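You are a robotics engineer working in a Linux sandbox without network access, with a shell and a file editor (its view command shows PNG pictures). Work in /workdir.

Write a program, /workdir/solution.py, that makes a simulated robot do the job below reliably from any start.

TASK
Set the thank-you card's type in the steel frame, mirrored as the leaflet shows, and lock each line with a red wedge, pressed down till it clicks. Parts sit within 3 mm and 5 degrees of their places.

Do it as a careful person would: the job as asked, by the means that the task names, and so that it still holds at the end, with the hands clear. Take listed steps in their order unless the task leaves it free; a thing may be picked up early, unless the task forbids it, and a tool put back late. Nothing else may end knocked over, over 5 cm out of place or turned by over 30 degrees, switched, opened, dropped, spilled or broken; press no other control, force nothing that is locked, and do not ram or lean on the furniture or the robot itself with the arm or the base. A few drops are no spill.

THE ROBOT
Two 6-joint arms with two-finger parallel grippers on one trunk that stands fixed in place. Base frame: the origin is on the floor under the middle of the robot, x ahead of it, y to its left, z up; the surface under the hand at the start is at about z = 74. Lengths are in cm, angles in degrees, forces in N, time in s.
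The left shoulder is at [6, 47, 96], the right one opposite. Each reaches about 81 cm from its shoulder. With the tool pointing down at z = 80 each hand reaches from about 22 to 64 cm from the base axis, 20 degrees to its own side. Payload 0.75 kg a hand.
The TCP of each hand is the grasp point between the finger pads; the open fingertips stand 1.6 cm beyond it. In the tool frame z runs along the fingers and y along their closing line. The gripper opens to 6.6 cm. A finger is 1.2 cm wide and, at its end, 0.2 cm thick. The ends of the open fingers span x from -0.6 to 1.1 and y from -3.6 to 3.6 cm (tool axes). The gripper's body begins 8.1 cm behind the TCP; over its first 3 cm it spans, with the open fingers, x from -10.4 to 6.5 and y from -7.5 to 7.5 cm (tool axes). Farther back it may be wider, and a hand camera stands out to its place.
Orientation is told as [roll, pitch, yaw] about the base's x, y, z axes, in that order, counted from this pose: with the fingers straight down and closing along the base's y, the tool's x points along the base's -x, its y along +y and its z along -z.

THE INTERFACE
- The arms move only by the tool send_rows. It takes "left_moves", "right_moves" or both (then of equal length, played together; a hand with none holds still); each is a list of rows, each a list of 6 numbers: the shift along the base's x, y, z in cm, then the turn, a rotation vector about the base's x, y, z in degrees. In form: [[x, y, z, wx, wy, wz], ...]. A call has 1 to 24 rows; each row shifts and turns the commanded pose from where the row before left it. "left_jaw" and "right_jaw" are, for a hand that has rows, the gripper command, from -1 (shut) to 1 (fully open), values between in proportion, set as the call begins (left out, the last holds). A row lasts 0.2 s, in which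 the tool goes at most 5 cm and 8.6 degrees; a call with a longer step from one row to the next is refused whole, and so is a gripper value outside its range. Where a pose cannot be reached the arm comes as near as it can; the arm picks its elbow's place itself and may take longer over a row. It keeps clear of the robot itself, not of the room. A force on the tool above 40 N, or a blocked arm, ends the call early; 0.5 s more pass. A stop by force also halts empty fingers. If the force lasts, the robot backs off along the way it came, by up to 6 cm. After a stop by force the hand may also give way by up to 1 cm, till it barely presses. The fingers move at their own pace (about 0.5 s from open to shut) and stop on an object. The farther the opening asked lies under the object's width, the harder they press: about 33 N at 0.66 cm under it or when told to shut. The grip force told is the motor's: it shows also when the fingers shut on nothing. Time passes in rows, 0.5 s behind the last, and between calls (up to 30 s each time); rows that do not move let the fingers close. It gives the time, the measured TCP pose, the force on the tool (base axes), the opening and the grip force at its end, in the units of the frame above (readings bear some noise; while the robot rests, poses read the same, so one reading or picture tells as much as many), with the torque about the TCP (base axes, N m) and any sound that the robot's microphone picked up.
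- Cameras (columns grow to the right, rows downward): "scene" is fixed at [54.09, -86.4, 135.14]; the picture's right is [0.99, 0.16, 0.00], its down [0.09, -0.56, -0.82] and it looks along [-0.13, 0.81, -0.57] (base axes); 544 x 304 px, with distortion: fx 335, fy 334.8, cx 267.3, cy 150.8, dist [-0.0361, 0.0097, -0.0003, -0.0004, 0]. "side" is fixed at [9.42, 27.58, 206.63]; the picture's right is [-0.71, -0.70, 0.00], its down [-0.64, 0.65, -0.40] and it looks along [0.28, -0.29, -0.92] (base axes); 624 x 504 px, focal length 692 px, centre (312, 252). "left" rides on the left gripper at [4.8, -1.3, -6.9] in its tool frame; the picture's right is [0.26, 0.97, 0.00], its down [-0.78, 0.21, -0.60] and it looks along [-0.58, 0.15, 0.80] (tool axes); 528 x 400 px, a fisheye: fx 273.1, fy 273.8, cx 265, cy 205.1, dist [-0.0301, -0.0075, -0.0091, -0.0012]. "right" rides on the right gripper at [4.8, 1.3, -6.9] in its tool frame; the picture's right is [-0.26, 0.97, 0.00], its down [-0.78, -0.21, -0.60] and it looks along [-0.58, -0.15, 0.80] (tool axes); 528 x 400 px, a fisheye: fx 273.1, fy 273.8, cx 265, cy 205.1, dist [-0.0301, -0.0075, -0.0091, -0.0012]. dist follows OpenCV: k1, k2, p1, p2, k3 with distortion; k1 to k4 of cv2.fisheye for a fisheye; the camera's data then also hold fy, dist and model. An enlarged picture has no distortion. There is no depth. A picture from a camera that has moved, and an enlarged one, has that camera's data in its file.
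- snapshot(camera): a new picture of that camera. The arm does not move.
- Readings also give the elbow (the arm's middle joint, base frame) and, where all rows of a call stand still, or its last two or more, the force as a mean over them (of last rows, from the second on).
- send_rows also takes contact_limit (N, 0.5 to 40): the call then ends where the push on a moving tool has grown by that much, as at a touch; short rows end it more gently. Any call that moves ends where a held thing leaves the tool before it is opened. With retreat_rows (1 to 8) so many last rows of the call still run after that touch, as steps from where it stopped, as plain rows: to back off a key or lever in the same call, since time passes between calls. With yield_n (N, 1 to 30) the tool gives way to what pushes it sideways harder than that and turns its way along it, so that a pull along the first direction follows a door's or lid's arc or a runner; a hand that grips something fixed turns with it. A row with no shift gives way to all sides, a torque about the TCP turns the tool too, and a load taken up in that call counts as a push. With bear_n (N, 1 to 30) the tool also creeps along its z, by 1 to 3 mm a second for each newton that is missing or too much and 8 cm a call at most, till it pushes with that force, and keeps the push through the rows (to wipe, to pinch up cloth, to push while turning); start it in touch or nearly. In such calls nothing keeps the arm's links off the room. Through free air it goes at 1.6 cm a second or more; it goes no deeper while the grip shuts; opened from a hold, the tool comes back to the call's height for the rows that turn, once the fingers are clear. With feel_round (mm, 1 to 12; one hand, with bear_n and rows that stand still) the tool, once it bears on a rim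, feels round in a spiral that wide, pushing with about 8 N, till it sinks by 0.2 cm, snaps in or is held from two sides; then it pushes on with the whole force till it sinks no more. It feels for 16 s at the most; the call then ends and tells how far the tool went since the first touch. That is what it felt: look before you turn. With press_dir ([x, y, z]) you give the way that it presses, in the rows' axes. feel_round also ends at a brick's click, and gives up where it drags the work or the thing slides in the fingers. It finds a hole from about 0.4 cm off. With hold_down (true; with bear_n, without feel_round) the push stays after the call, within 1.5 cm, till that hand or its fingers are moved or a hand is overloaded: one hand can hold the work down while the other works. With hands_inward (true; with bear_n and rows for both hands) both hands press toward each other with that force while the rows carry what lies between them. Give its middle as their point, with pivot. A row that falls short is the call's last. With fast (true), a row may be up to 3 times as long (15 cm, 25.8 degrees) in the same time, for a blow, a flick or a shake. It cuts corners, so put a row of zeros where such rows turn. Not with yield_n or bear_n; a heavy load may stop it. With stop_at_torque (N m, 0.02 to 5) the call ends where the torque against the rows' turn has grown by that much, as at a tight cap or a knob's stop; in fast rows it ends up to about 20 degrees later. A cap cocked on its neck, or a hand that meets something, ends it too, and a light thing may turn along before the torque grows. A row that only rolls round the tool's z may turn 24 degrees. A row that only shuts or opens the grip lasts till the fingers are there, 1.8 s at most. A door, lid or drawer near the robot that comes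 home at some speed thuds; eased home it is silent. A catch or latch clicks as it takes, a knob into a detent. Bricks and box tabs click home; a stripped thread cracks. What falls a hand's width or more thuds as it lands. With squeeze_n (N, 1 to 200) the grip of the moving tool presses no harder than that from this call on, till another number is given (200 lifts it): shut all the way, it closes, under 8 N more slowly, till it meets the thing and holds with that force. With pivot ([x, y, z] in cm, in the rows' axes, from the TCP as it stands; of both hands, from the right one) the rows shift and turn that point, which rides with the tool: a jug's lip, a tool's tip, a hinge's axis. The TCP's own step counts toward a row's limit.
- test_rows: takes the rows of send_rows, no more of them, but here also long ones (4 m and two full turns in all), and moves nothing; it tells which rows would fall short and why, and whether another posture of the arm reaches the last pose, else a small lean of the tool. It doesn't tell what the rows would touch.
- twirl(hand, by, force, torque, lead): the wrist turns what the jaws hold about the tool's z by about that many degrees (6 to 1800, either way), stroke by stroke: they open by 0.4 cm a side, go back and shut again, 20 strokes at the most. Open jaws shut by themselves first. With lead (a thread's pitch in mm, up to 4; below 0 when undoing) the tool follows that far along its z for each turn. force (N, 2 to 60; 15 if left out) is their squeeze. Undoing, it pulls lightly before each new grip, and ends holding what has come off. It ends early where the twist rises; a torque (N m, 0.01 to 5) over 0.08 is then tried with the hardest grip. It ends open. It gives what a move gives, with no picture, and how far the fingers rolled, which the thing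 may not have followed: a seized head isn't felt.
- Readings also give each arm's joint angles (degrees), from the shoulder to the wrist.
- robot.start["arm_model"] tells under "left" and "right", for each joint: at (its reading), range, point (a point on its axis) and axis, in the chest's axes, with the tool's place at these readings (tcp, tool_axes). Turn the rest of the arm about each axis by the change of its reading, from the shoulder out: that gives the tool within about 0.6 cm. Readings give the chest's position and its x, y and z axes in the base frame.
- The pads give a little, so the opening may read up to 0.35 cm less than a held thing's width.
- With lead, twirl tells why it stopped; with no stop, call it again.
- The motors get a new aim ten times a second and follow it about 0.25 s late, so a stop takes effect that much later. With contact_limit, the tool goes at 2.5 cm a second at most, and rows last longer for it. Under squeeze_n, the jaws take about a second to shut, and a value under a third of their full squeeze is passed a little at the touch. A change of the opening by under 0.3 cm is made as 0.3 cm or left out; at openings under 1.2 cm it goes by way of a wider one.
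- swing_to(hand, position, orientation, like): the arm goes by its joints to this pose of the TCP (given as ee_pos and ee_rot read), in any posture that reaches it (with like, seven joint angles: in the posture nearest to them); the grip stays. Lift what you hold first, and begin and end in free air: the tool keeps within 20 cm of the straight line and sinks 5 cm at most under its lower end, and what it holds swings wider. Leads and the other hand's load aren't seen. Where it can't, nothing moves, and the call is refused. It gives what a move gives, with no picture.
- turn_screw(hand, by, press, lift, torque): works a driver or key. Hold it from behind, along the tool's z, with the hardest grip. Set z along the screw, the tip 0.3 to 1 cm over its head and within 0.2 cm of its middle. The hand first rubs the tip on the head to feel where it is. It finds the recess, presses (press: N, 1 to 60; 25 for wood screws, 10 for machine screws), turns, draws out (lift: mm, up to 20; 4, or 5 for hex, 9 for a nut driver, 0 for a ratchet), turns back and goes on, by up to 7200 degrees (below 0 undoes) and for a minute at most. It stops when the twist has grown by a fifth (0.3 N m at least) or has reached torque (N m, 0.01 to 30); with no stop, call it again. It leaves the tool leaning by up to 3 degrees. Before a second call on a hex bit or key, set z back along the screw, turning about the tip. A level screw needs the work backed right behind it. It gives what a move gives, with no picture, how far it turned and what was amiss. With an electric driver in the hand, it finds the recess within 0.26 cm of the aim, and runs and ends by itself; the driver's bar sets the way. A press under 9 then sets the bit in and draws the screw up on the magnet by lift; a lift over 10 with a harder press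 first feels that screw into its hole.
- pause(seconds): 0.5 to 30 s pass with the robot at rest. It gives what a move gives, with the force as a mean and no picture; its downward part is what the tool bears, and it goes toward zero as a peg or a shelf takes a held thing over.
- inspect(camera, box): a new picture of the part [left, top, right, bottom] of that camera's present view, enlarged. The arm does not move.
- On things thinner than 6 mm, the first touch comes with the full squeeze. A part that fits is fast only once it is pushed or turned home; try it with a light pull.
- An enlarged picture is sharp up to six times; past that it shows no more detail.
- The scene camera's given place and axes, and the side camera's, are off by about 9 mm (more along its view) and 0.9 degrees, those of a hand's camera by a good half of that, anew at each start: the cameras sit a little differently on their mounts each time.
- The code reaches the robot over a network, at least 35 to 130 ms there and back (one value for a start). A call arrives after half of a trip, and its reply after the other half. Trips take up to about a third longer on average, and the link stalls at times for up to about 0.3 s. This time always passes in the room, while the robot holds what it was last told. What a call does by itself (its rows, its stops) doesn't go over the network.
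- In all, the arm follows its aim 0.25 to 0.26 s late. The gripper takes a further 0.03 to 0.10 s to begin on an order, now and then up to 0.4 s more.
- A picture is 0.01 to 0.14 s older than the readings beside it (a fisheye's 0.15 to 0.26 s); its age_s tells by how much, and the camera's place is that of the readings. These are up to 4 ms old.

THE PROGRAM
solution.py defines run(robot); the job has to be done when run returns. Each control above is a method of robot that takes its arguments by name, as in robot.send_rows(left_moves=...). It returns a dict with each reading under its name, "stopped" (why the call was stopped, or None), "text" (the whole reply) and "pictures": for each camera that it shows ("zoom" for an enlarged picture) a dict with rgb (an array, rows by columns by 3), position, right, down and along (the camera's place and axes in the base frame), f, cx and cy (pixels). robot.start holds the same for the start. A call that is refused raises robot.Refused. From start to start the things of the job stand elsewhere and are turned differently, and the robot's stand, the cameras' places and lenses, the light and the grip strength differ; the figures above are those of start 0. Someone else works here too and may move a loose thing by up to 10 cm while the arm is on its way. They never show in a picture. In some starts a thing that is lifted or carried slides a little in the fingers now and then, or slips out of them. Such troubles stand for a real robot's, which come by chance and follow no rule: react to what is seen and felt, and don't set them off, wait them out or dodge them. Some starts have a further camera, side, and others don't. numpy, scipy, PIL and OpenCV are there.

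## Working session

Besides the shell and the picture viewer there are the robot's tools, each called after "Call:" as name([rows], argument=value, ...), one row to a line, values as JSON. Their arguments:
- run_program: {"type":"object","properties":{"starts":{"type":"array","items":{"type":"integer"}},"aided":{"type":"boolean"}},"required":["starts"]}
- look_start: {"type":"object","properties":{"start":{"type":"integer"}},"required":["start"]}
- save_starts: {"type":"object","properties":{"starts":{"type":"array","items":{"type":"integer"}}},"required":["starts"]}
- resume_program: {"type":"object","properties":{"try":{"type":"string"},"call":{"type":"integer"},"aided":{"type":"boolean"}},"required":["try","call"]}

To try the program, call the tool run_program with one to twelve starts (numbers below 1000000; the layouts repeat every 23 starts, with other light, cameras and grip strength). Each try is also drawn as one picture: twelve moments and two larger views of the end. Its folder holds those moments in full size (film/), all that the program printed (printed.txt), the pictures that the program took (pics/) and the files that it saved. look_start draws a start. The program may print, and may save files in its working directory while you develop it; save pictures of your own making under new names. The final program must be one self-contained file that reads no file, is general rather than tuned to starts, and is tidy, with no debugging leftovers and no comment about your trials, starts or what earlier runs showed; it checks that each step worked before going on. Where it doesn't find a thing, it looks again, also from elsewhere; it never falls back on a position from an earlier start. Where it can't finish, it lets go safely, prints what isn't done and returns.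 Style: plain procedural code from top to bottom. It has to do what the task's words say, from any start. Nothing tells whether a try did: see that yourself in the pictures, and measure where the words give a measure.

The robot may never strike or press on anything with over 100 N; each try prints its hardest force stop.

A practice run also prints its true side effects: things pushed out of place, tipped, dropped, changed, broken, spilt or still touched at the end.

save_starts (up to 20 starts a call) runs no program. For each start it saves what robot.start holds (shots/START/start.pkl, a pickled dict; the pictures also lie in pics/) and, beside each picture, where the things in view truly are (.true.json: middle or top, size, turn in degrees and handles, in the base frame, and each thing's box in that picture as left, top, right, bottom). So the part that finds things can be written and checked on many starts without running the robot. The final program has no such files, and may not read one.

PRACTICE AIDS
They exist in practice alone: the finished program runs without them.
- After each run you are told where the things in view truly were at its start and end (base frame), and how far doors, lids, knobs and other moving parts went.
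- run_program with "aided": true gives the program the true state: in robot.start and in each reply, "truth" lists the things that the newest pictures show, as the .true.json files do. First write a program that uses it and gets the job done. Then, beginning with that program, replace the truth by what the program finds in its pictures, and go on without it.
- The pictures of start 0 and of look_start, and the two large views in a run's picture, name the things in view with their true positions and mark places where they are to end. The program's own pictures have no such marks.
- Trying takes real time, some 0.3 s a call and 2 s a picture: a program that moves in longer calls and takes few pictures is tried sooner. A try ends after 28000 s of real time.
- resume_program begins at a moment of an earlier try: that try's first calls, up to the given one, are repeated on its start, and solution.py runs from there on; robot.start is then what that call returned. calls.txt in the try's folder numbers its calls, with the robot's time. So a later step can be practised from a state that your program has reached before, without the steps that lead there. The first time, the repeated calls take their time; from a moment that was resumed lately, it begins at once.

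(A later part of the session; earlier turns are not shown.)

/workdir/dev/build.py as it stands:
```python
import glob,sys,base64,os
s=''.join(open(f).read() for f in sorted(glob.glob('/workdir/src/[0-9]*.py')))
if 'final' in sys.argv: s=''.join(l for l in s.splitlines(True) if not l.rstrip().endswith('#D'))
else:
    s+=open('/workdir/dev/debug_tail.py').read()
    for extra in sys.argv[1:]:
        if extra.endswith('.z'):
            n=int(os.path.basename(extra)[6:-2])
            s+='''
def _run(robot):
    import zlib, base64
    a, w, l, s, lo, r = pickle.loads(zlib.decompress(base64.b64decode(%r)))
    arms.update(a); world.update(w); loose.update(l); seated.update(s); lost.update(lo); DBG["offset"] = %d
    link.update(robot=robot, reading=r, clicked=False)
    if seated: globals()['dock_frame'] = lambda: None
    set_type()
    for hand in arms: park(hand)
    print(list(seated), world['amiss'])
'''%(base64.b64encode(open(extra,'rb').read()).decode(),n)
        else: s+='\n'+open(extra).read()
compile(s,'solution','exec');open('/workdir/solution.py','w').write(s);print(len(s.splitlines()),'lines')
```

Call:
run_program(starts=[109,110,111,112,113,114,115,116])

```text
start 109: the program ran to its end; ended at 1177 s after 739 calls; force stops 0; side effects: none; picture: runs/029_start109/film.png
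truly, at the start (base frame, cm): letter t block middle [59.8, -23.2, 75.2], turned -77.0 degrees; letter h block middle [45.5, 16.7, 75.2], turned 79.0 degrees; letter a block middle [74.5, -30.9, 75.2], turned -107.0 degrees; letter n block middle [56.1, 30.3, 75.2], turned -17.0 degrees; letter k block middle [68.4, -19.1, 75.2], turned -83.0 degrees; flower block middle [59.7, 20.5, 75.2], turned 175.0 degrees; letter y block middle [43.1, 1.9, 75.2], turned 97.0 degrees; letter o block middle [45.2, -23.2, 75.2], turned -59.0 degrees; letter u block middle [57.5, 10.9, 75.2], turned -63.0 degrees; heart block middle [50.1, -32.1, 75.2], turned -101.0 degrees; locking wedge middle [42.6, -13.1, 75.4], turned -114.0 degrees; locking wedge middle [70.8, 15.1, 75.4], turned -31.0 degrees; printing frame middle [59.5, -5.0, 74.8], turned -90.0 degrees; letter e block middle [61.5, 26.5, 75.2], turned 82.0 degrees; letter l block middle [61.5, -29.0, 75.2], turned -85.0 degrees
truly, at the end (base frame, cm): letter t block middle [59.5, -12.6, 75.8], turned -90.0 degrees; letter h block middle [59.5, -9.8, 75.8], turned -90.0 degrees; letter a block middle [59.5, -6.7, 75.8], turned -90.0 degrees; letter n block middle [59.5, -3.7, 75.8], turned 90.0 degrees; letter k block middle [59.5, -0.9, 75.8], turned -90.0 degrees; flower block middle [53.8, -12.4, 75.8], turned 90.0 degrees; letter y block middle [53.8, -9.5, 75.8], turned -90.0 degrees; letter o block middle [53.8, -6.6, 75.8], turned -90.0 degrees; letter u block middle [53.8, -3.8, 75.8], turned -90.0 degrees; heart block middle [53.8, -1.0, 75.8], turned -90.0 degrees; locking wedge middle [59.5, 1.8, 76.0], turned -90.0 degrees; locking wedge middle [53.8, 1.8, 76.0], turned 90.0 degrees; letter e block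 middle [61.5, 26.5, 75.2], turned 82.0 degrees; letter l block middle [61.5, -29.0, 75.2], turned -85.0 degrees; paper pad middle [64.0, 49.0, 74.6], turned -95.0 degrees; ink case middle [57.0, -60.0, 74.9], turned -82.0 degrees
The type is set and both lines are locked.
calls 739 views 125 real 944 sim 1177.1 troubles 0

start 110: the program ran to its end; ended at 964 s after 616 calls; force stops 0; side effects: none; picture: runs/029_start110/film.png
truly, at the start (base frame, cm): letter t block middle [63.3, -19.9, 75.2], turned -124.0 degrees; letter h block middle [62.5, 21.2, 75.2], turned 49.0 degrees; letter a block middle [57.6, -38.4, 75.2], turned -128.0 degrees; letter n block middle [39.3, 15.0, 75.2], turned -31.0 degrees; letter k block middle [66.4, -12.5, 75.2], turned -77.0 degrees; flower block middle [54.9, 19.2, 75.2], turned 175.0 degrees; letter y block middle [41.7, -0.3, 75.2], turned 70.0 degrees; letter o block middle [40.8, -25.9, 75.2], turned -83.0 degrees; letter u block middle [46.6, 11.6, 75.2], turned -105.0 degrees; heart block middle [47.2, -32.7, 75.2], turned -131.0 degrees; locking wedge middle [44.3, -20.6, 75.4], turned -79.0 degrees; locking wedge middle [64.6, 14.7, 75.4], turned -3.0 degrees; letter l block middle [56.5, -29.0, 75.2], turned -85.0 degrees; printing frame middle [54.5, -5.0, 74.8], turned -90.0 degrees
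truly, at the end (base frame, cm): letter t block middle [54.0, -11.8, 75.8], turned -90.0 degrees; letter h block middle [54.0, -9.0, 75.8], turned -90.0 degrees; letter a block middle [54.0, -6.0, 75.8], turned -90.0 degrees; letter n block middle [54.0, -3.0, 75.8], turned 90.0 degrees; letter k block middle [53.9, -0.1, 75.8], turned -90.0 degrees; flower block middle [48.3, -11.7, 75.8], turned 91.0 degrees; letter y block middle [48.3, -8.8, 75.8], turned -89.0 degrees; letter o block middle [48.3, -5.9, 75.8], turned 91.0 degrees; letter u block middle [48.3, -3.1, 75.8], turned -89.0 degrees; heart block middle [48.3, -0.3, 75.8], turned -90.0 degrees; locking wedge middle [53.9, 2.5, 76.0], turned 90.0 degrees; locking wedge middle [48.3, 2.5, 76.0], turned -90.0 degrees; letter l block middle [56.5, -29.0, 75.2], turned -85.0 degrees; letter e block middle [56.5, 26.5, 75.2], turned 82.0 degrees; paper pad middle [59.0, 49.0, 74.6], turned -95.0 degrees; ink case middle [52.0, -60.0, 74.9], turned -82.0 degrees
The type is set and both lines are locked.
calls 616 views 103 real 827 sim 964.5 troubles 0

start 111: the program ran to its end; ended at 1064 s after 666 calls; force stops 0; side effects: none; picture: runs/029_start111/film.png
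truly, at the start (base frame, cm): letter t block middle [56.8, -21.8, 75.2], turned -104.0 degrees; letter h block middle [38.7, 9.7, 75.2], turned 66.0 degrees; letter a block middle [63.6, -32.2, 75.2], turned -62.0 degrees; letter n block middle [47.0, 21.3, 75.2], turned 20.0 degrees; letter k block middle [63.1, -23.5, 75.2], turned -58.0 degrees; flower block middle [56.0, 18.3, 75.2], turned -159.0 degrees; letter y block middle [42.3, 0.1, 75.2], turned 65.0 degrees; letter o block middle [41.9, -30.2, 75.2], turned -63.0 degrees; letter u block middle [49.1, 13.7, 75.2], turned -53.0 degrees; heart block middle [60.5, -37.7, 75.2], turned -95.0 degrees; locking wedge middle [46.2, -20.0, 75.4], turned -88.0 degrees; locking wedge middle [66.7, 13.7, 75.4], turned -9.0 degrees; letter l block middle [56.5, -29.0, 75.2], turned -85.0 degrees; printing frame middle [54.5, -5.0, 74.8], turned -90.0 degrees; letter e block middle [56.5, 26.5, 75.2], turned 82.0 degrees; ink case middle [52.0, -60.0, 74.9], turned -82.0 degrees
truly, at the end (base frame, cm): letter t block middle [54.3, -12.8, 75.8], turned -91.0 degrees; letter h block middle [54.3, -10.0, 75.8], turned -91.0 degrees; letter a block middle [54.4, -7.0, 75.8], turned -91.0 degrees; letter n block middle [54.5, -4.0, 75.8], turned -91.0 degrees; letter k block middle [54.5, -1.1, 75.8], turned -91.0 degrees; flower block middle [48.7, -12.5, 75.8], turned 89.0 degrees; letter y block middle [48.7, -9.6, 75.8], turned -91.0 degrees; letter o block middle [48.8, -6.7, 75.8], turned 89.0 degrees; letter u block middle [48.8, -3.9, 75.8], turned -91.0 degrees; heart block middle [48.9, -1.1, 75.8], turned -91.0 degrees; locking wedge middle [54.6, 1.5, 76.0], turned 88.0 degrees; locking wedge middle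 [49.0, 1.7, 76.0], turned 88.0 degrees; letter e block middle [56.5, 26.5, 75.2], turned 82.0 degrees; letter l block middle [56.5, -29.0, 75.2], turned -85.0 degrees; paper pad middle [59.0, 49.0, 74.6], turned -95.0 degrees; ink case middle [52.0, -60.0, 74.9], turned -82.0 degrees
The type is set and both lines are locked.
calls 666 views 118 real 898 sim 1064.3 troubles 0

start 112: the program ran to its end; ended at 1043 s after 645 calls; force stops 0; side effects: none; picture: runs/029_start112/film.png
truly, at the start (base frame, cm): letter t block middle [48.7, -26.3, 75.2], turned -101.0 degrees; letter h block middle [41.2, 16.1, 75.2], turned 65.0 degrees; letter a block middle [70.1, -36.6, 75.2], turned -88.0 degrees; letter n block middle [50.1, 16.4, 75.2], turned -20.0 degrees; letter k block middle [66.4, -18.4, 75.2], turned -84.0 degrees; flower block middle [61.5, 16.1, 75.2], turned -163.0 degrees; letter y block middle [47.4, 8.0, 75.2], turned 90.0 degrees; letter o block middle [49.3, -31.6, 75.2], turned -87.0 degrees; letter u block middle [57.0, 10.1, 75.2], turned -89.0 degrees; heart block middle [37.3, -40.2, 75.2], turned -133.0 degrees; locking wedge middle [40.4, -17.2, 75.4], turned -100.0 degrees; locking wedge middle [65.6, 8.8, 75.4], turned 26.0 degrees; letter l block middle [56.5, -34.0, 75.2], turned -85.0 degrees; letter e block middle [56.5, 21.5, 75.2], turned 82.0 degrees; printing frame middle [54.5, -10.0, 74.8], turned -90.0 degrees; ink case middle [52.0, -65.0, 74.9], turned -82.0 degrees
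truly, at the end (base frame, cm): letter t block middle [54.8, -17.6, 75.8], turned -90.0 degrees; letter h block middle [54.8, -14.8, 75.8], turned -90.0 degrees; letter a block middle [54.7, -11.8, 75.8], turned -90.0 degrees; letter n block middle [54.7, -8.8, 75.8], turned 90.0 degrees; letter k block middle [54.7, -5.9, 75.8], turned -90.0 degrees; flower block middle [49.1, -17.4, 75.8], turned 90.0 degrees; letter y block middle [49.1, -14.5, 75.8], turned -90.0 degrees; letter o block middle [49.1, -11.7, 75.8], turned 90.0 degrees; letter u block middle [49.1, -8.9, 75.8], turned -90.0 degrees; heart block middle [49.0, -6.0, 75.8], turned -90.0 degrees; locking wedge middle [54.7, -3.2, 76.0], turned -90.0 degrees; locking wedge middle [49.0, -3.3, 76.0], turned 90.0 degrees; letter l block middle [56.5, -34.0, 75.2], turned -85.0 degrees; paper pad middle [59.0, 44.0, 74.6], turned -95.0 degrees; letter e block middle [56.5, 21.5, 75.2], turned 82.0 degrees; ink case middle [52.0, -65.0, 74.9], turned -82.0 degrees
The type is set and both lines are locked.
calls 645 views 111 real 842 sim 1042.7 troubles 0

start 113: the program ran to its end; ended at 1023 s after 647 calls; force stops 0; side effects: none; picture: runs/029_start113/film.png
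truly, at the start (base frame, cm): letter t block middle [55.6, -26.0, 75.2], turned -97.0 degrees; letter h block middle [42.5, 3.8, 75.2], turned 104.0 degrees; letter a block middle [56.7, -45.2, 75.2], turned -106.0 degrees; letter n block middle [39.0, 14.3, 75.2], turned -32.0 degrees; letter k block middle [65.0, -26.0, 75.2], turned -91.0 degrees; flower block middle [65.4, 13.1, 75.2], turned -175.0 degrees; letter y block middle [42.8, -3.9, 75.2], turned 102.0 degrees; letter o block middle [37.6, -33.6, 75.2], turned -100.0 degrees; letter u block middle [58.0, 9.7, 75.2], turned -110.0 degrees; heart block middle [38.2, -39.8, 75.2], turned -99.0 degrees; locking wedge middle [37.5, -21.7, 75.4], turned -78.0 degrees; locking wedge middle [65.1, 3.7, 75.4], turned 28.0 degrees; letter l block middle [56.5, -34.0, 75.2], turned -85.0 degrees; printing frame middle [54.5, -10.0, 74.8], turned -90.0 degrees; letter e block middle [56.5, 21.5, 75.2], turned 82.0 degrees; ink case middle [52.0, -65.0, 74.9], turned -82.0 degrees
truly, at the end (base frame, cm): letter t block middle [53.7, -17.2, 75.8], turned -90.0 degrees; letter h block middle [53.7, -14.4, 75.8], turned 90.0 degrees; letter a block middle [53.7, -11.4, 75.8], turned -90.0 degrees; letter n block middle [53.7, -8.4, 75.8], turned 90.0 degrees; letter k block middle [53.8, -5.5, 75.8], turned -90.0 degrees; flower block middle [48.0, -16.9, 75.8], turned 90.0 degrees; letter y block middle [48.0, -14.0, 75.8], turned -90.0 degrees; letter o block middle [48.1, -11.2, 75.8], turned 90.0 degrees; letter u block middle [48.1, -8.4, 75.8], turned -90.0 degrees; heart block middle [48.1, -5.5, 75.8], turned -90.0 degrees; locking wedge middle [48.1, -2.8, 76.0], turned -90.0 degrees; locking wedge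 middle [53.8, -2.8, 76.0], turned 89.0 degrees; letter l block middle [56.5, -34.0, 75.2], turned -85.0 degrees; paper pad middle [59.0, 44.0, 74.6], turned -95.0 degrees; letter e block middle [56.5, 21.5, 75.2], turned 82.0 degrees; ink case middle [52.0, -65.0, 74.9], turned -82.0 degrees
The type is set and both lines are locked.
calls 647 views 110 real 823 sim 1022.9 troubles 0

start 114: the program ran to its end; ended at 1034 s after 640 calls; force stops 0; side effects: none; picture: runs/029_start114/film.png
truly, at the start (base frame, cm): letter t block middle [53.6, -19.4, 75.2], turned -97.0 degrees; letter h block middle [37.9, 6.2, 75.2], turned 113.0 degrees; letter a block middle [61.5, -36.8, 75.2], turned -65.0 degrees; letter n block middle [39.1, 13.6, 75.2], turned -29.0 degrees; letter k block middle [63.3, -26.6, 75.2], turned -52.0 degrees; flower block middle [57.9, 20.7, 75.2], turned -159.0 degrees; letter y block middle [50.4, 11.2, 75.2], turned 93.0 degrees; letter o block middle [39.5, -22.8, 75.2], turned -80.0 degrees; letter u block middle [56.0, 10.5, 75.2], turned -88.0 degrees; heart block middle [45.5, -23.6, 75.2], turned -90.0 degrees; locking wedge middle [36.6, -17.7, 75.4], turned -103.0 degrees; locking wedge middle [63.4, 13.2, 75.4], turned 15.0 degrees; printing frame middle [54.5, -5.0, 74.8], turned -90.0 degrees; letter l block middle [56.5, -29.0, 75.2], turned -85.0 degrees
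truly, at the end (base frame, cm): letter t block middle [53.7, -12.3, 75.8], turned -89.0 degrees; letter h block middle [53.7, -9.5, 75.8], turned 91.0 degrees; letter a block middle [53.6, -6.4, 75.8], turned -89.0 degrees; letter n block middle [53.6, -3.4, 75.8], turned 91.0 degrees; letter k block middle [53.5, -0.6, 75.8], turned -89.0 degrees; flower block middle [48.0, -12.2, 75.8], turned 91.0 degrees; letter y block middle [48.0, -9.3, 75.8], turned -89.0 degrees; letter o block middle [47.9, -6.4, 75.8], turned 91.0 degrees; letter u block middle [47.9, -3.6, 75.8], turned -89.0 degrees; heart block middle [47.8, -0.8, 75.8], turned -89.0 degrees; locking wedge middle [47.8, 2.0, 76.0], turned -88.0 degrees; locking wedge middle [53.5, 2.1, 76.0], turned -89.0 degrees; letter e block middle [56.5, 26.5, 75.2], turned 82.0 degrees; letter l block middle [56.5, -29.0, 75.2], turned -85.0 degrees; paper pad middle [59.0, 49.0, 74.6], turned -95.0 degrees; ink case middle [52.0, -60.0, 74.9], turned -82.0 degrees
Trouble: Y is not where it was.
The type is set and both lines are locked.
calls 640 views 108 real 860 sim 1034.3 troubles 1

start 115: the program ran to its end; ended at 1049 s after 659 calls; force stops 0; side effects: none; picture: runs/029_start115/film.png
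truly, at the start (base frame, cm): letter t block middle [56.2, -23.8, 75.2], turned -81.0 degrees; letter h block middle [46.5, 13.0, 75.2], turned 88.0 degrees; letter a block middle [55.3, -41.0, 75.2], turned -93.0 degrees; letter n block middle [44.5, 22.9, 75.2], turned 6.0 degrees; letter k block middle [62.1, -24.4, 75.2], turned -93.0 degrees; flower block middle [54.9, 14.1, 75.2], turned -161.0 degrees; letter y block middle [37.9, -5.0, 75.2], turned 125.0 degrees; letter o block middle [35.9, -33.5, 75.2], turned -69.0 degrees; letter u block middle [52.1, 6.1, 75.2], turned -94.0 degrees; heart block middle [44.2, -43.1, 75.2], turned -130.0 degrees; locking wedge middle [40.3, -16.5, 75.4], turned -75.0 degrees; locking wedge middle [65.1, 4.8, 75.4], turned 8.0 degrees; letter l block middle [56.5, -34.0, 75.2], turned -85.0 degrees; printing frame middle [54.5, -10.0, 74.8], turned -90.0 degrees; letter e block middle [56.5, 21.5, 75.2], turned 82.0 degrees; ink case middle [52.0, -65.0, 74.9], turned -82.0 degrees
truly, at the end (base frame, cm): letter t block middle [54.5, -17.7, 75.8], turned -90.0 degrees; letter h block middle [54.5, -14.9, 75.8], turned -90.0 degrees; letter a block middle [54.5, -11.8, 75.8], turned -90.0 degrees; letter n block middle [54.5, -8.8, 75.8], turned -90.0 degrees; letter k block middle [54.5, -6.0, 75.8], turned -90.0 degrees; flower block middle [48.8, -17.4, 75.8], turned 90.0 degrees; letter y block middle [48.9, -14.5, 75.8], turned -90.0 degrees; letter o block middle [48.8, -11.7, 75.8], turned 90.0 degrees; letter u block middle [48.9, -8.8, 75.8], turned -90.0 degrees; heart block middle [48.8, -6.0, 75.8], turned -90.0 degrees; locking wedge middle [54.6, -3.3, 76.0], turned -91.0 degrees; locking wedge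 middle [48.9, -3.3, 76.0], turned -91.0 degrees; letter l block middle [56.5, -34.0, 75.2], turned -85.0 degrees; paper pad middle [59.0, 44.0, 74.6], turned -95.0 degrees; letter e block middle [56.5, 21.5, 75.2], turned 82.0 degrees; ink case middle [52.0, -65.0, 74.9], turned -82.0 degrees
The type is set and both lines are locked.
calls 659 views 116 real 876 sim 1048.5 troubles 0

start 116: the program ran to its end; ended at 1038 s after 622 calls; force stops 0; side effects: none; picture: runs/029_start116/film.png
truly, at the start (base frame, cm): letter t block middle [61.4, -24.3, 75.2], turned -89.0 degrees; letter h block middle [42.5, 19.6, 75.2], turned 96.0 degrees; letter a block middle [47.8, -36.1, 75.2], turned -102.0 degrees; letter n block middle [50.0, 18.7, 75.2], turned 32.0 degrees; letter k block middle [68.9, -26.2, 75.2], turned -71.0 degrees; flower block middle [68.0, 18.7, 75.2], turned -137.0 degrees; letter y block middle [44.8, 4.5, 75.2], turned 91.0 degrees; letter o block middle [49.1, -22.9, 75.2], turned -101.0 degrees; letter u block middle [47.7, 11.0, 75.2], turned -127.0 degrees; heart block middle [61.1, -33.9, 75.2], turned -94.0 degrees; locking wedge middle [46.6, -13.6, 75.4], turned -83.0 degrees; locking wedge middle [70.0, 12.2, 75.4], turned -20.0 degrees; letter l block middle [61.5, -29.0, 75.2], turned -85.0 degrees; printing frame middle [59.5, -5.0, 74.8], turned -90.0 degrees; letter e block middle [61.5, 26.5, 75.2], turned 82.0 degrees; ink case middle [57.0, -60.0, 74.9], turned -82.0 degrees
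truly, at the end (base frame, cm): letter t block middle [59.5, -12.6, 75.8], turned -91.0 degrees; letter h block middle [59.6, -9.8, 75.8], turned -91.0 degrees; letter a block middle [59.6, -6.8, 75.8], turned -91.0 degrees; letter n block middle [59.6, -3.8, 75.8], turned -90.0 degrees; letter k block middle [59.6, -0.9, 75.8], turned -90.0 degrees; flower block middle [53.9, -12.3, 75.8], turned -91.0 degrees; letter y block middle [53.9, -9.4, 75.8], turned -91.0 degrees; letter o block middle [53.9, -6.6, 75.8], turned 89.0 degrees; letter u block middle [53.9, -3.8, 75.8], turned -91.0 degrees; heart block middle [54.0, -0.9, 75.8], turned -91.0 degrees; locking wedge middle [59.7, 1.7, 76.0], turned -90.0 degrees; locking wedge middle [54.0, 1.8, 76.0], turned 89.0 degrees; letter e block middle [61.5, 26.5, 75.2], turned 82.0 degrees; letter l block middle [61.5, -29.0, 75.2], turned -85.0 degrees; paper pad middle [64.0, 49.0, 74.6], turned -95.0 degrees; ink case middle [57.0, -60.0, 74.9], turned -82.0 degrees
The type is set and both lines are locked.
calls 622 views 103 real 829 sim 1038.0 troubles 0
```

```bash
cd /workdir; python3 dev/sum.py 029 | grep -v REACH | cut -c1-170
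```

```text
== 029_start109
     89 #50 v14 calibrated 12 0.92 [57.49 -4.74 74.  ] -89.80 
    388 #222 v54 held K 0.53 [-0.05 -0.06 -0.    0.    0.5   0.52]
    554 #330 v69 plan A 4.53 right grip 90.00 44.00 to [35. 10.] -74.80 0.00 44.00
    615 #371 v74 IN A [-0.24  0.05  0.49  0.9   0.49 -0.12] False
   1163 #731 v122 home [-1.43 -0.38  0.01  0.    0.    0.04]
   1166 #734 v123 sits wedge 1 0.00 [-0. -0.  0. -0. -0.  0.]
   min shares {'frame': 0.66, 'take': 0.74, 'held': 0.53, 'sits': 0.0} snap after ['16', '12'] moves 12
== 029_start110
     92 #50 v14 calibrated 12 0.92 [52.14 -4.87 74.  ] -90.28 
    258 #145 v36 held K 0.58 [-0.17 -0.03 -0.07 -0.21  0.19  0.18]
    951 #608 v100 home [-1.78  0.22 -0.18  0.    0.    0.24]
    954 #611 v101 sits wedge 1 0.00 [ 0.  0.  0. -0.  0.  0.]
   min shares {'frame': 0.6, 'take': 0.8, 'held': 0.58, 'sits': 0.0} snap after ['20', '16'] moves 8
== 029_start111
     92 #50 v14 calibrated 12 0.69 [52.47 -4.73 74.  ] -90.47 
   1051 #658 v115 home [-1.32 -0.7  -0.15  0.    0.   -1.31]
   1054 #661 v116 sits wedge 1 0.00 [ 0.  0.  0.  0.  0. -0.]
   min shares {'frame': 0.56, 'take': 0.87, 'held': 0.75, 'sits': 0.0} snap after ['20', '16'] moves 10
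== 029_start112
     92 #50 v14 calibrated 12 1.08 [53.13 -9.15 74.  ] -90.09 
   1029 #637 v108 home [-1.12 -0.58 -0.05  0.    0.    0.22]
   1032 #640 v109 sits wedge 1 0.00 [-0.  0. -0.  0.  0. -0.]
   min shares {'frame': 0.58, 'take': 0.84, 'held': 0.63, 'sits': 0.0} snap after ['12', '12'] moves 10
== 029_start113
     93 #50 v14 calibrated 12 0.67 [ 52.77 -10.58  74.  ] -90.60 
    410 #246 v53 IN H [ 0.04 -0.05  0.32 -0.07  0.21 -0.39] False
    846 #538 v96 plan wedge 1 6.29 left grip -84.52 50.08 to [41.  2.] 89.40 0.00 50.08
    871 #552 v98 held wedge 1 0.79 [ -0.14   0.27  -0.09 -10.69  -0.17   0.63]
   1009 #639 v107 home [-2.07 -0.03 -0.12  0.    0.   -0.74]
   1012 #642 v108 sits wedge 1 0.00 [ 0.  0.  0.  0.  0. -0.]
   min shares {'frame': 0.54, 'take': 0.8, 'held': 0.67, 'sits': 0.0} snap after ['12', '16'] moves 8
== 029_start114
     93 #50 v14 calibrated 12 0.88 [52.73 -4.85 74.  ] -89.70 
    436 #259 v53 held N 0.67 [0.06 0.01 0.49 0.99 0.16 0.5 ]
    634 #383 v71 take Y 0.00 [0. 0. 0. 0. 0. 0.]
    634 #383 v71 TROUBLE set_part ('Y',) Y is not where it was
   1020 #632 v105 home [-2.29 -0.27 -0.16  0.    0.    0.81]
   1024 #635 v106 sits wedge 1 0.00 [-0. -0. -0.  0.  0.  0.]
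   min shares {'frame': 0.58, 'take': 0.0, 'held': 0.67, 'sits': 0.0} snap after ['16', '12'] moves 10
== 029_start115
     92 #50 v14 calibrated 12 0.86 [52.83 -9.71 74.  ] -90.18 
    484 #286 v62 sits H 0.93 [ 0.06 -0.06 -0.31  0.04  0.04 -0.07]
    922 #581 v105 plan wedge 2 6.50 left grip -28.00 44.00 to [35. -8.] -90.18 0.00 44.00
    966 #606 v108 take wedge 2 1.00 [ 0.15 -0.2   0.16  0.   -0.   -9.79]
   1035 #651 v113 home [-1.36 -0.5  -0.04  0.    0.   -0.23]
   1038 #654 v114 sits wedge 1 0.00 [ 0. -0.  0. -0.  0.  0.]
   min shares {'frame': 0.55, 'take': 0.85, 'held': 0.71, 'sits': 0.0} snap after ['12', '16'] moves 9
== 029_start116
     96 #50 v14 calibrated 12 1.02 [56.96 -4.62 74.  ] -89.80 
   1023 #614 v100 home [-1.23 -0.44 -0.07  0.    0.   -0.71]
   1026 #617 v101 sits wedge 1 0.00 [-0.  0.  0. -0.  0. -0.]
   min shares {'frame': 0.66, 'take': 0.78, 'held': 0.74, 'sits': 0.0} snap after ['12', '12'] moves 9
```

View /workdir/runs/029_start111/film.png

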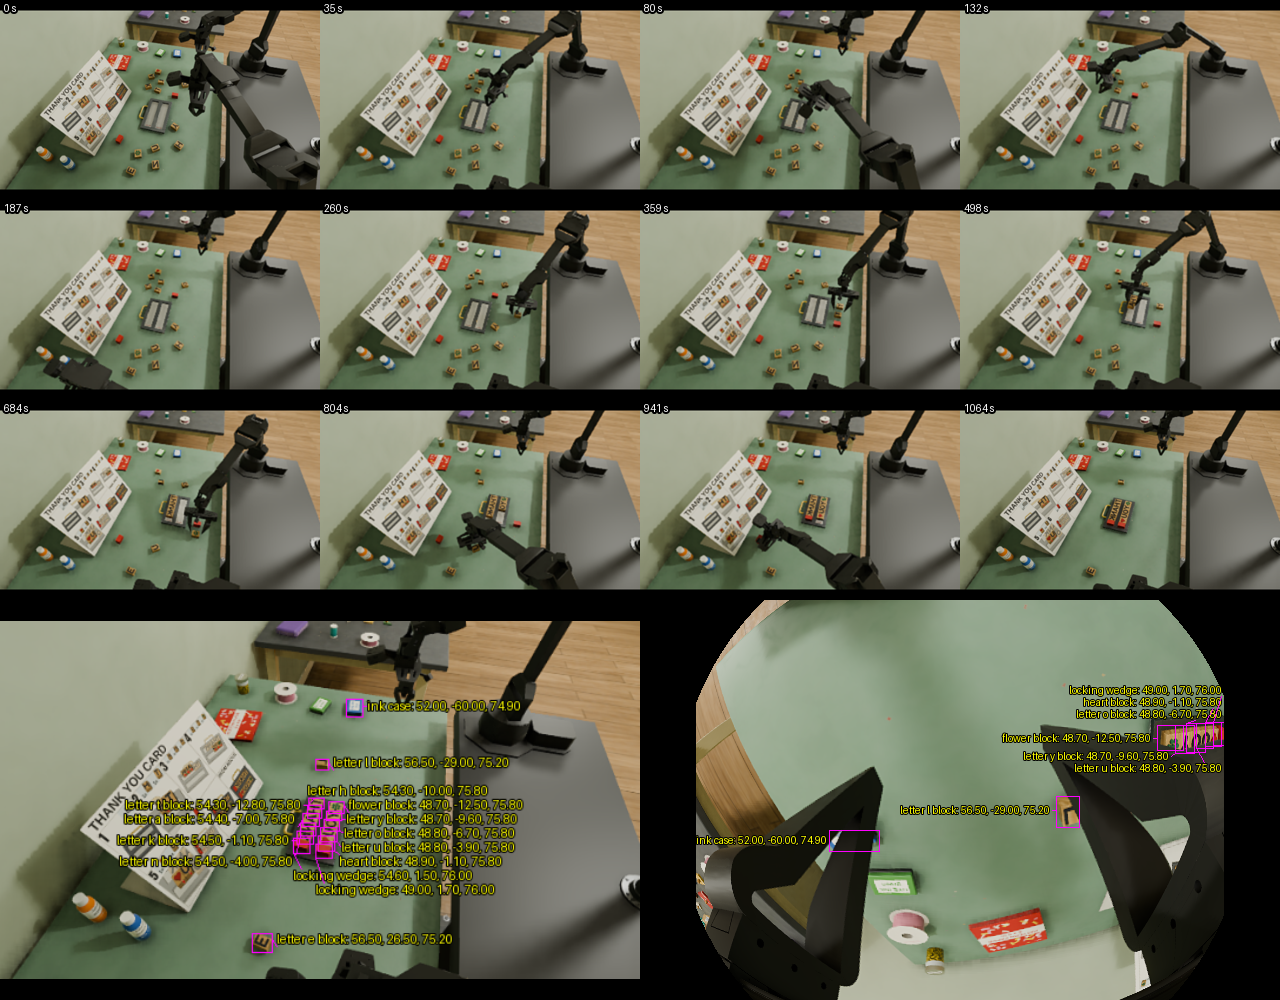

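```bash
cd /workdir; python3 dev/build.py final; awk 'length>120{print FILENAME": "FNR}' solution.py; grep -n "say(\|#D\|note_view\|note_fit\|report(\|checkpoint\|open(\|truth\|pickle\|DBG\|misses\"" solution.py; python3 -m pyflakes solution.py 2>&1 | head; python3 - <<'E'
import ast,re,collections
s=open('/workdir/solution.py').read();t=ast.parse(s)
defs=[n.name for n in t.body if isinstance(n,(ast.FunctionDef,ast.ClassDef))]+[x.id for n in t.body if isinstance(n,ast.Assign) for tg in n.targets for x in ast.walk(tg) if isinstance(x,ast.Name)]
use=collections.Counter(n.id for n in ast.walk(t) if isinstance(n,ast.Name) and isinstance(n.ctx,ast.Load))
print('unused',[d for d in defs if not use[d]])
for f in ast.walk(t):
    if isinstance(f,ast.FunctionDef):
        st={n.id for n in ast.walk(f) if isinstance(n,ast.Name) and isinstance(n.ctx,ast.Store)}|{a.arg for a in f.args.args}
        ld={n.id for n in ast.walk(f) if isinstance(n,ast.Name) and isinstance(n.ctx,ast.Load)}
        if st-ld-{'_'}: print(f.name,st-ld-{'_'})
E
grep -n "#" solution.py | grep -v -- "-----" | cut -c1-150; cp solution.py dev/final_a.py
```

```text
1632 lines
python3.13: No module named pyflakes
unused ['run']
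20:# A part's axes: x along the line of type, y to the head of its glyph, z up from its foot.
29:# The frame's axes: x along the slots to where the lines begin, y to the handle, z up from its foot.
35:# The mirrored glyphs as seen from above: strokes by their points, and discs as (x, y, radius).
113:# A shape is a table of points on its edges. Each row holds the point, the edge's direction, the
114:# normals of the two faces that meet there, and the mix of colours in which the shape stands out.
228:# A view is a hand camera's picture, with "camera" (its pose), "mixes" and "hidden" added.
463:# How far each joint trails its command because of friction.
465:# How hard each joint pushes back when it is held off its command, in N m per degree.
468:# The arms stand on a platform behind the table: its front and its top.
471:link = {}      # the robot and its newest readings
472:arms = {}      # per hand: its calibration, its camera's mount and colour, what it holds
473:world = {}     # where the frame is and was, and where the table is bare
474:loose = {}     # the poses of the parts that lie about
475:lost = {}      # where the parts last were that have fallen or gone from their place
476:seated = {}    # the poses, in the frame's axes, of the parts that are set
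904:                continue  # one view does not tell whether a wedge has toppled
1093:# Ways to grip, as (tilt, (askew, roll), depth, back). The farther away a part lies, the flatter
1094:# the hand has to come, and the less of the part it gets between the fingers.
1135:            continue  # a finger would come short of the part's side
```

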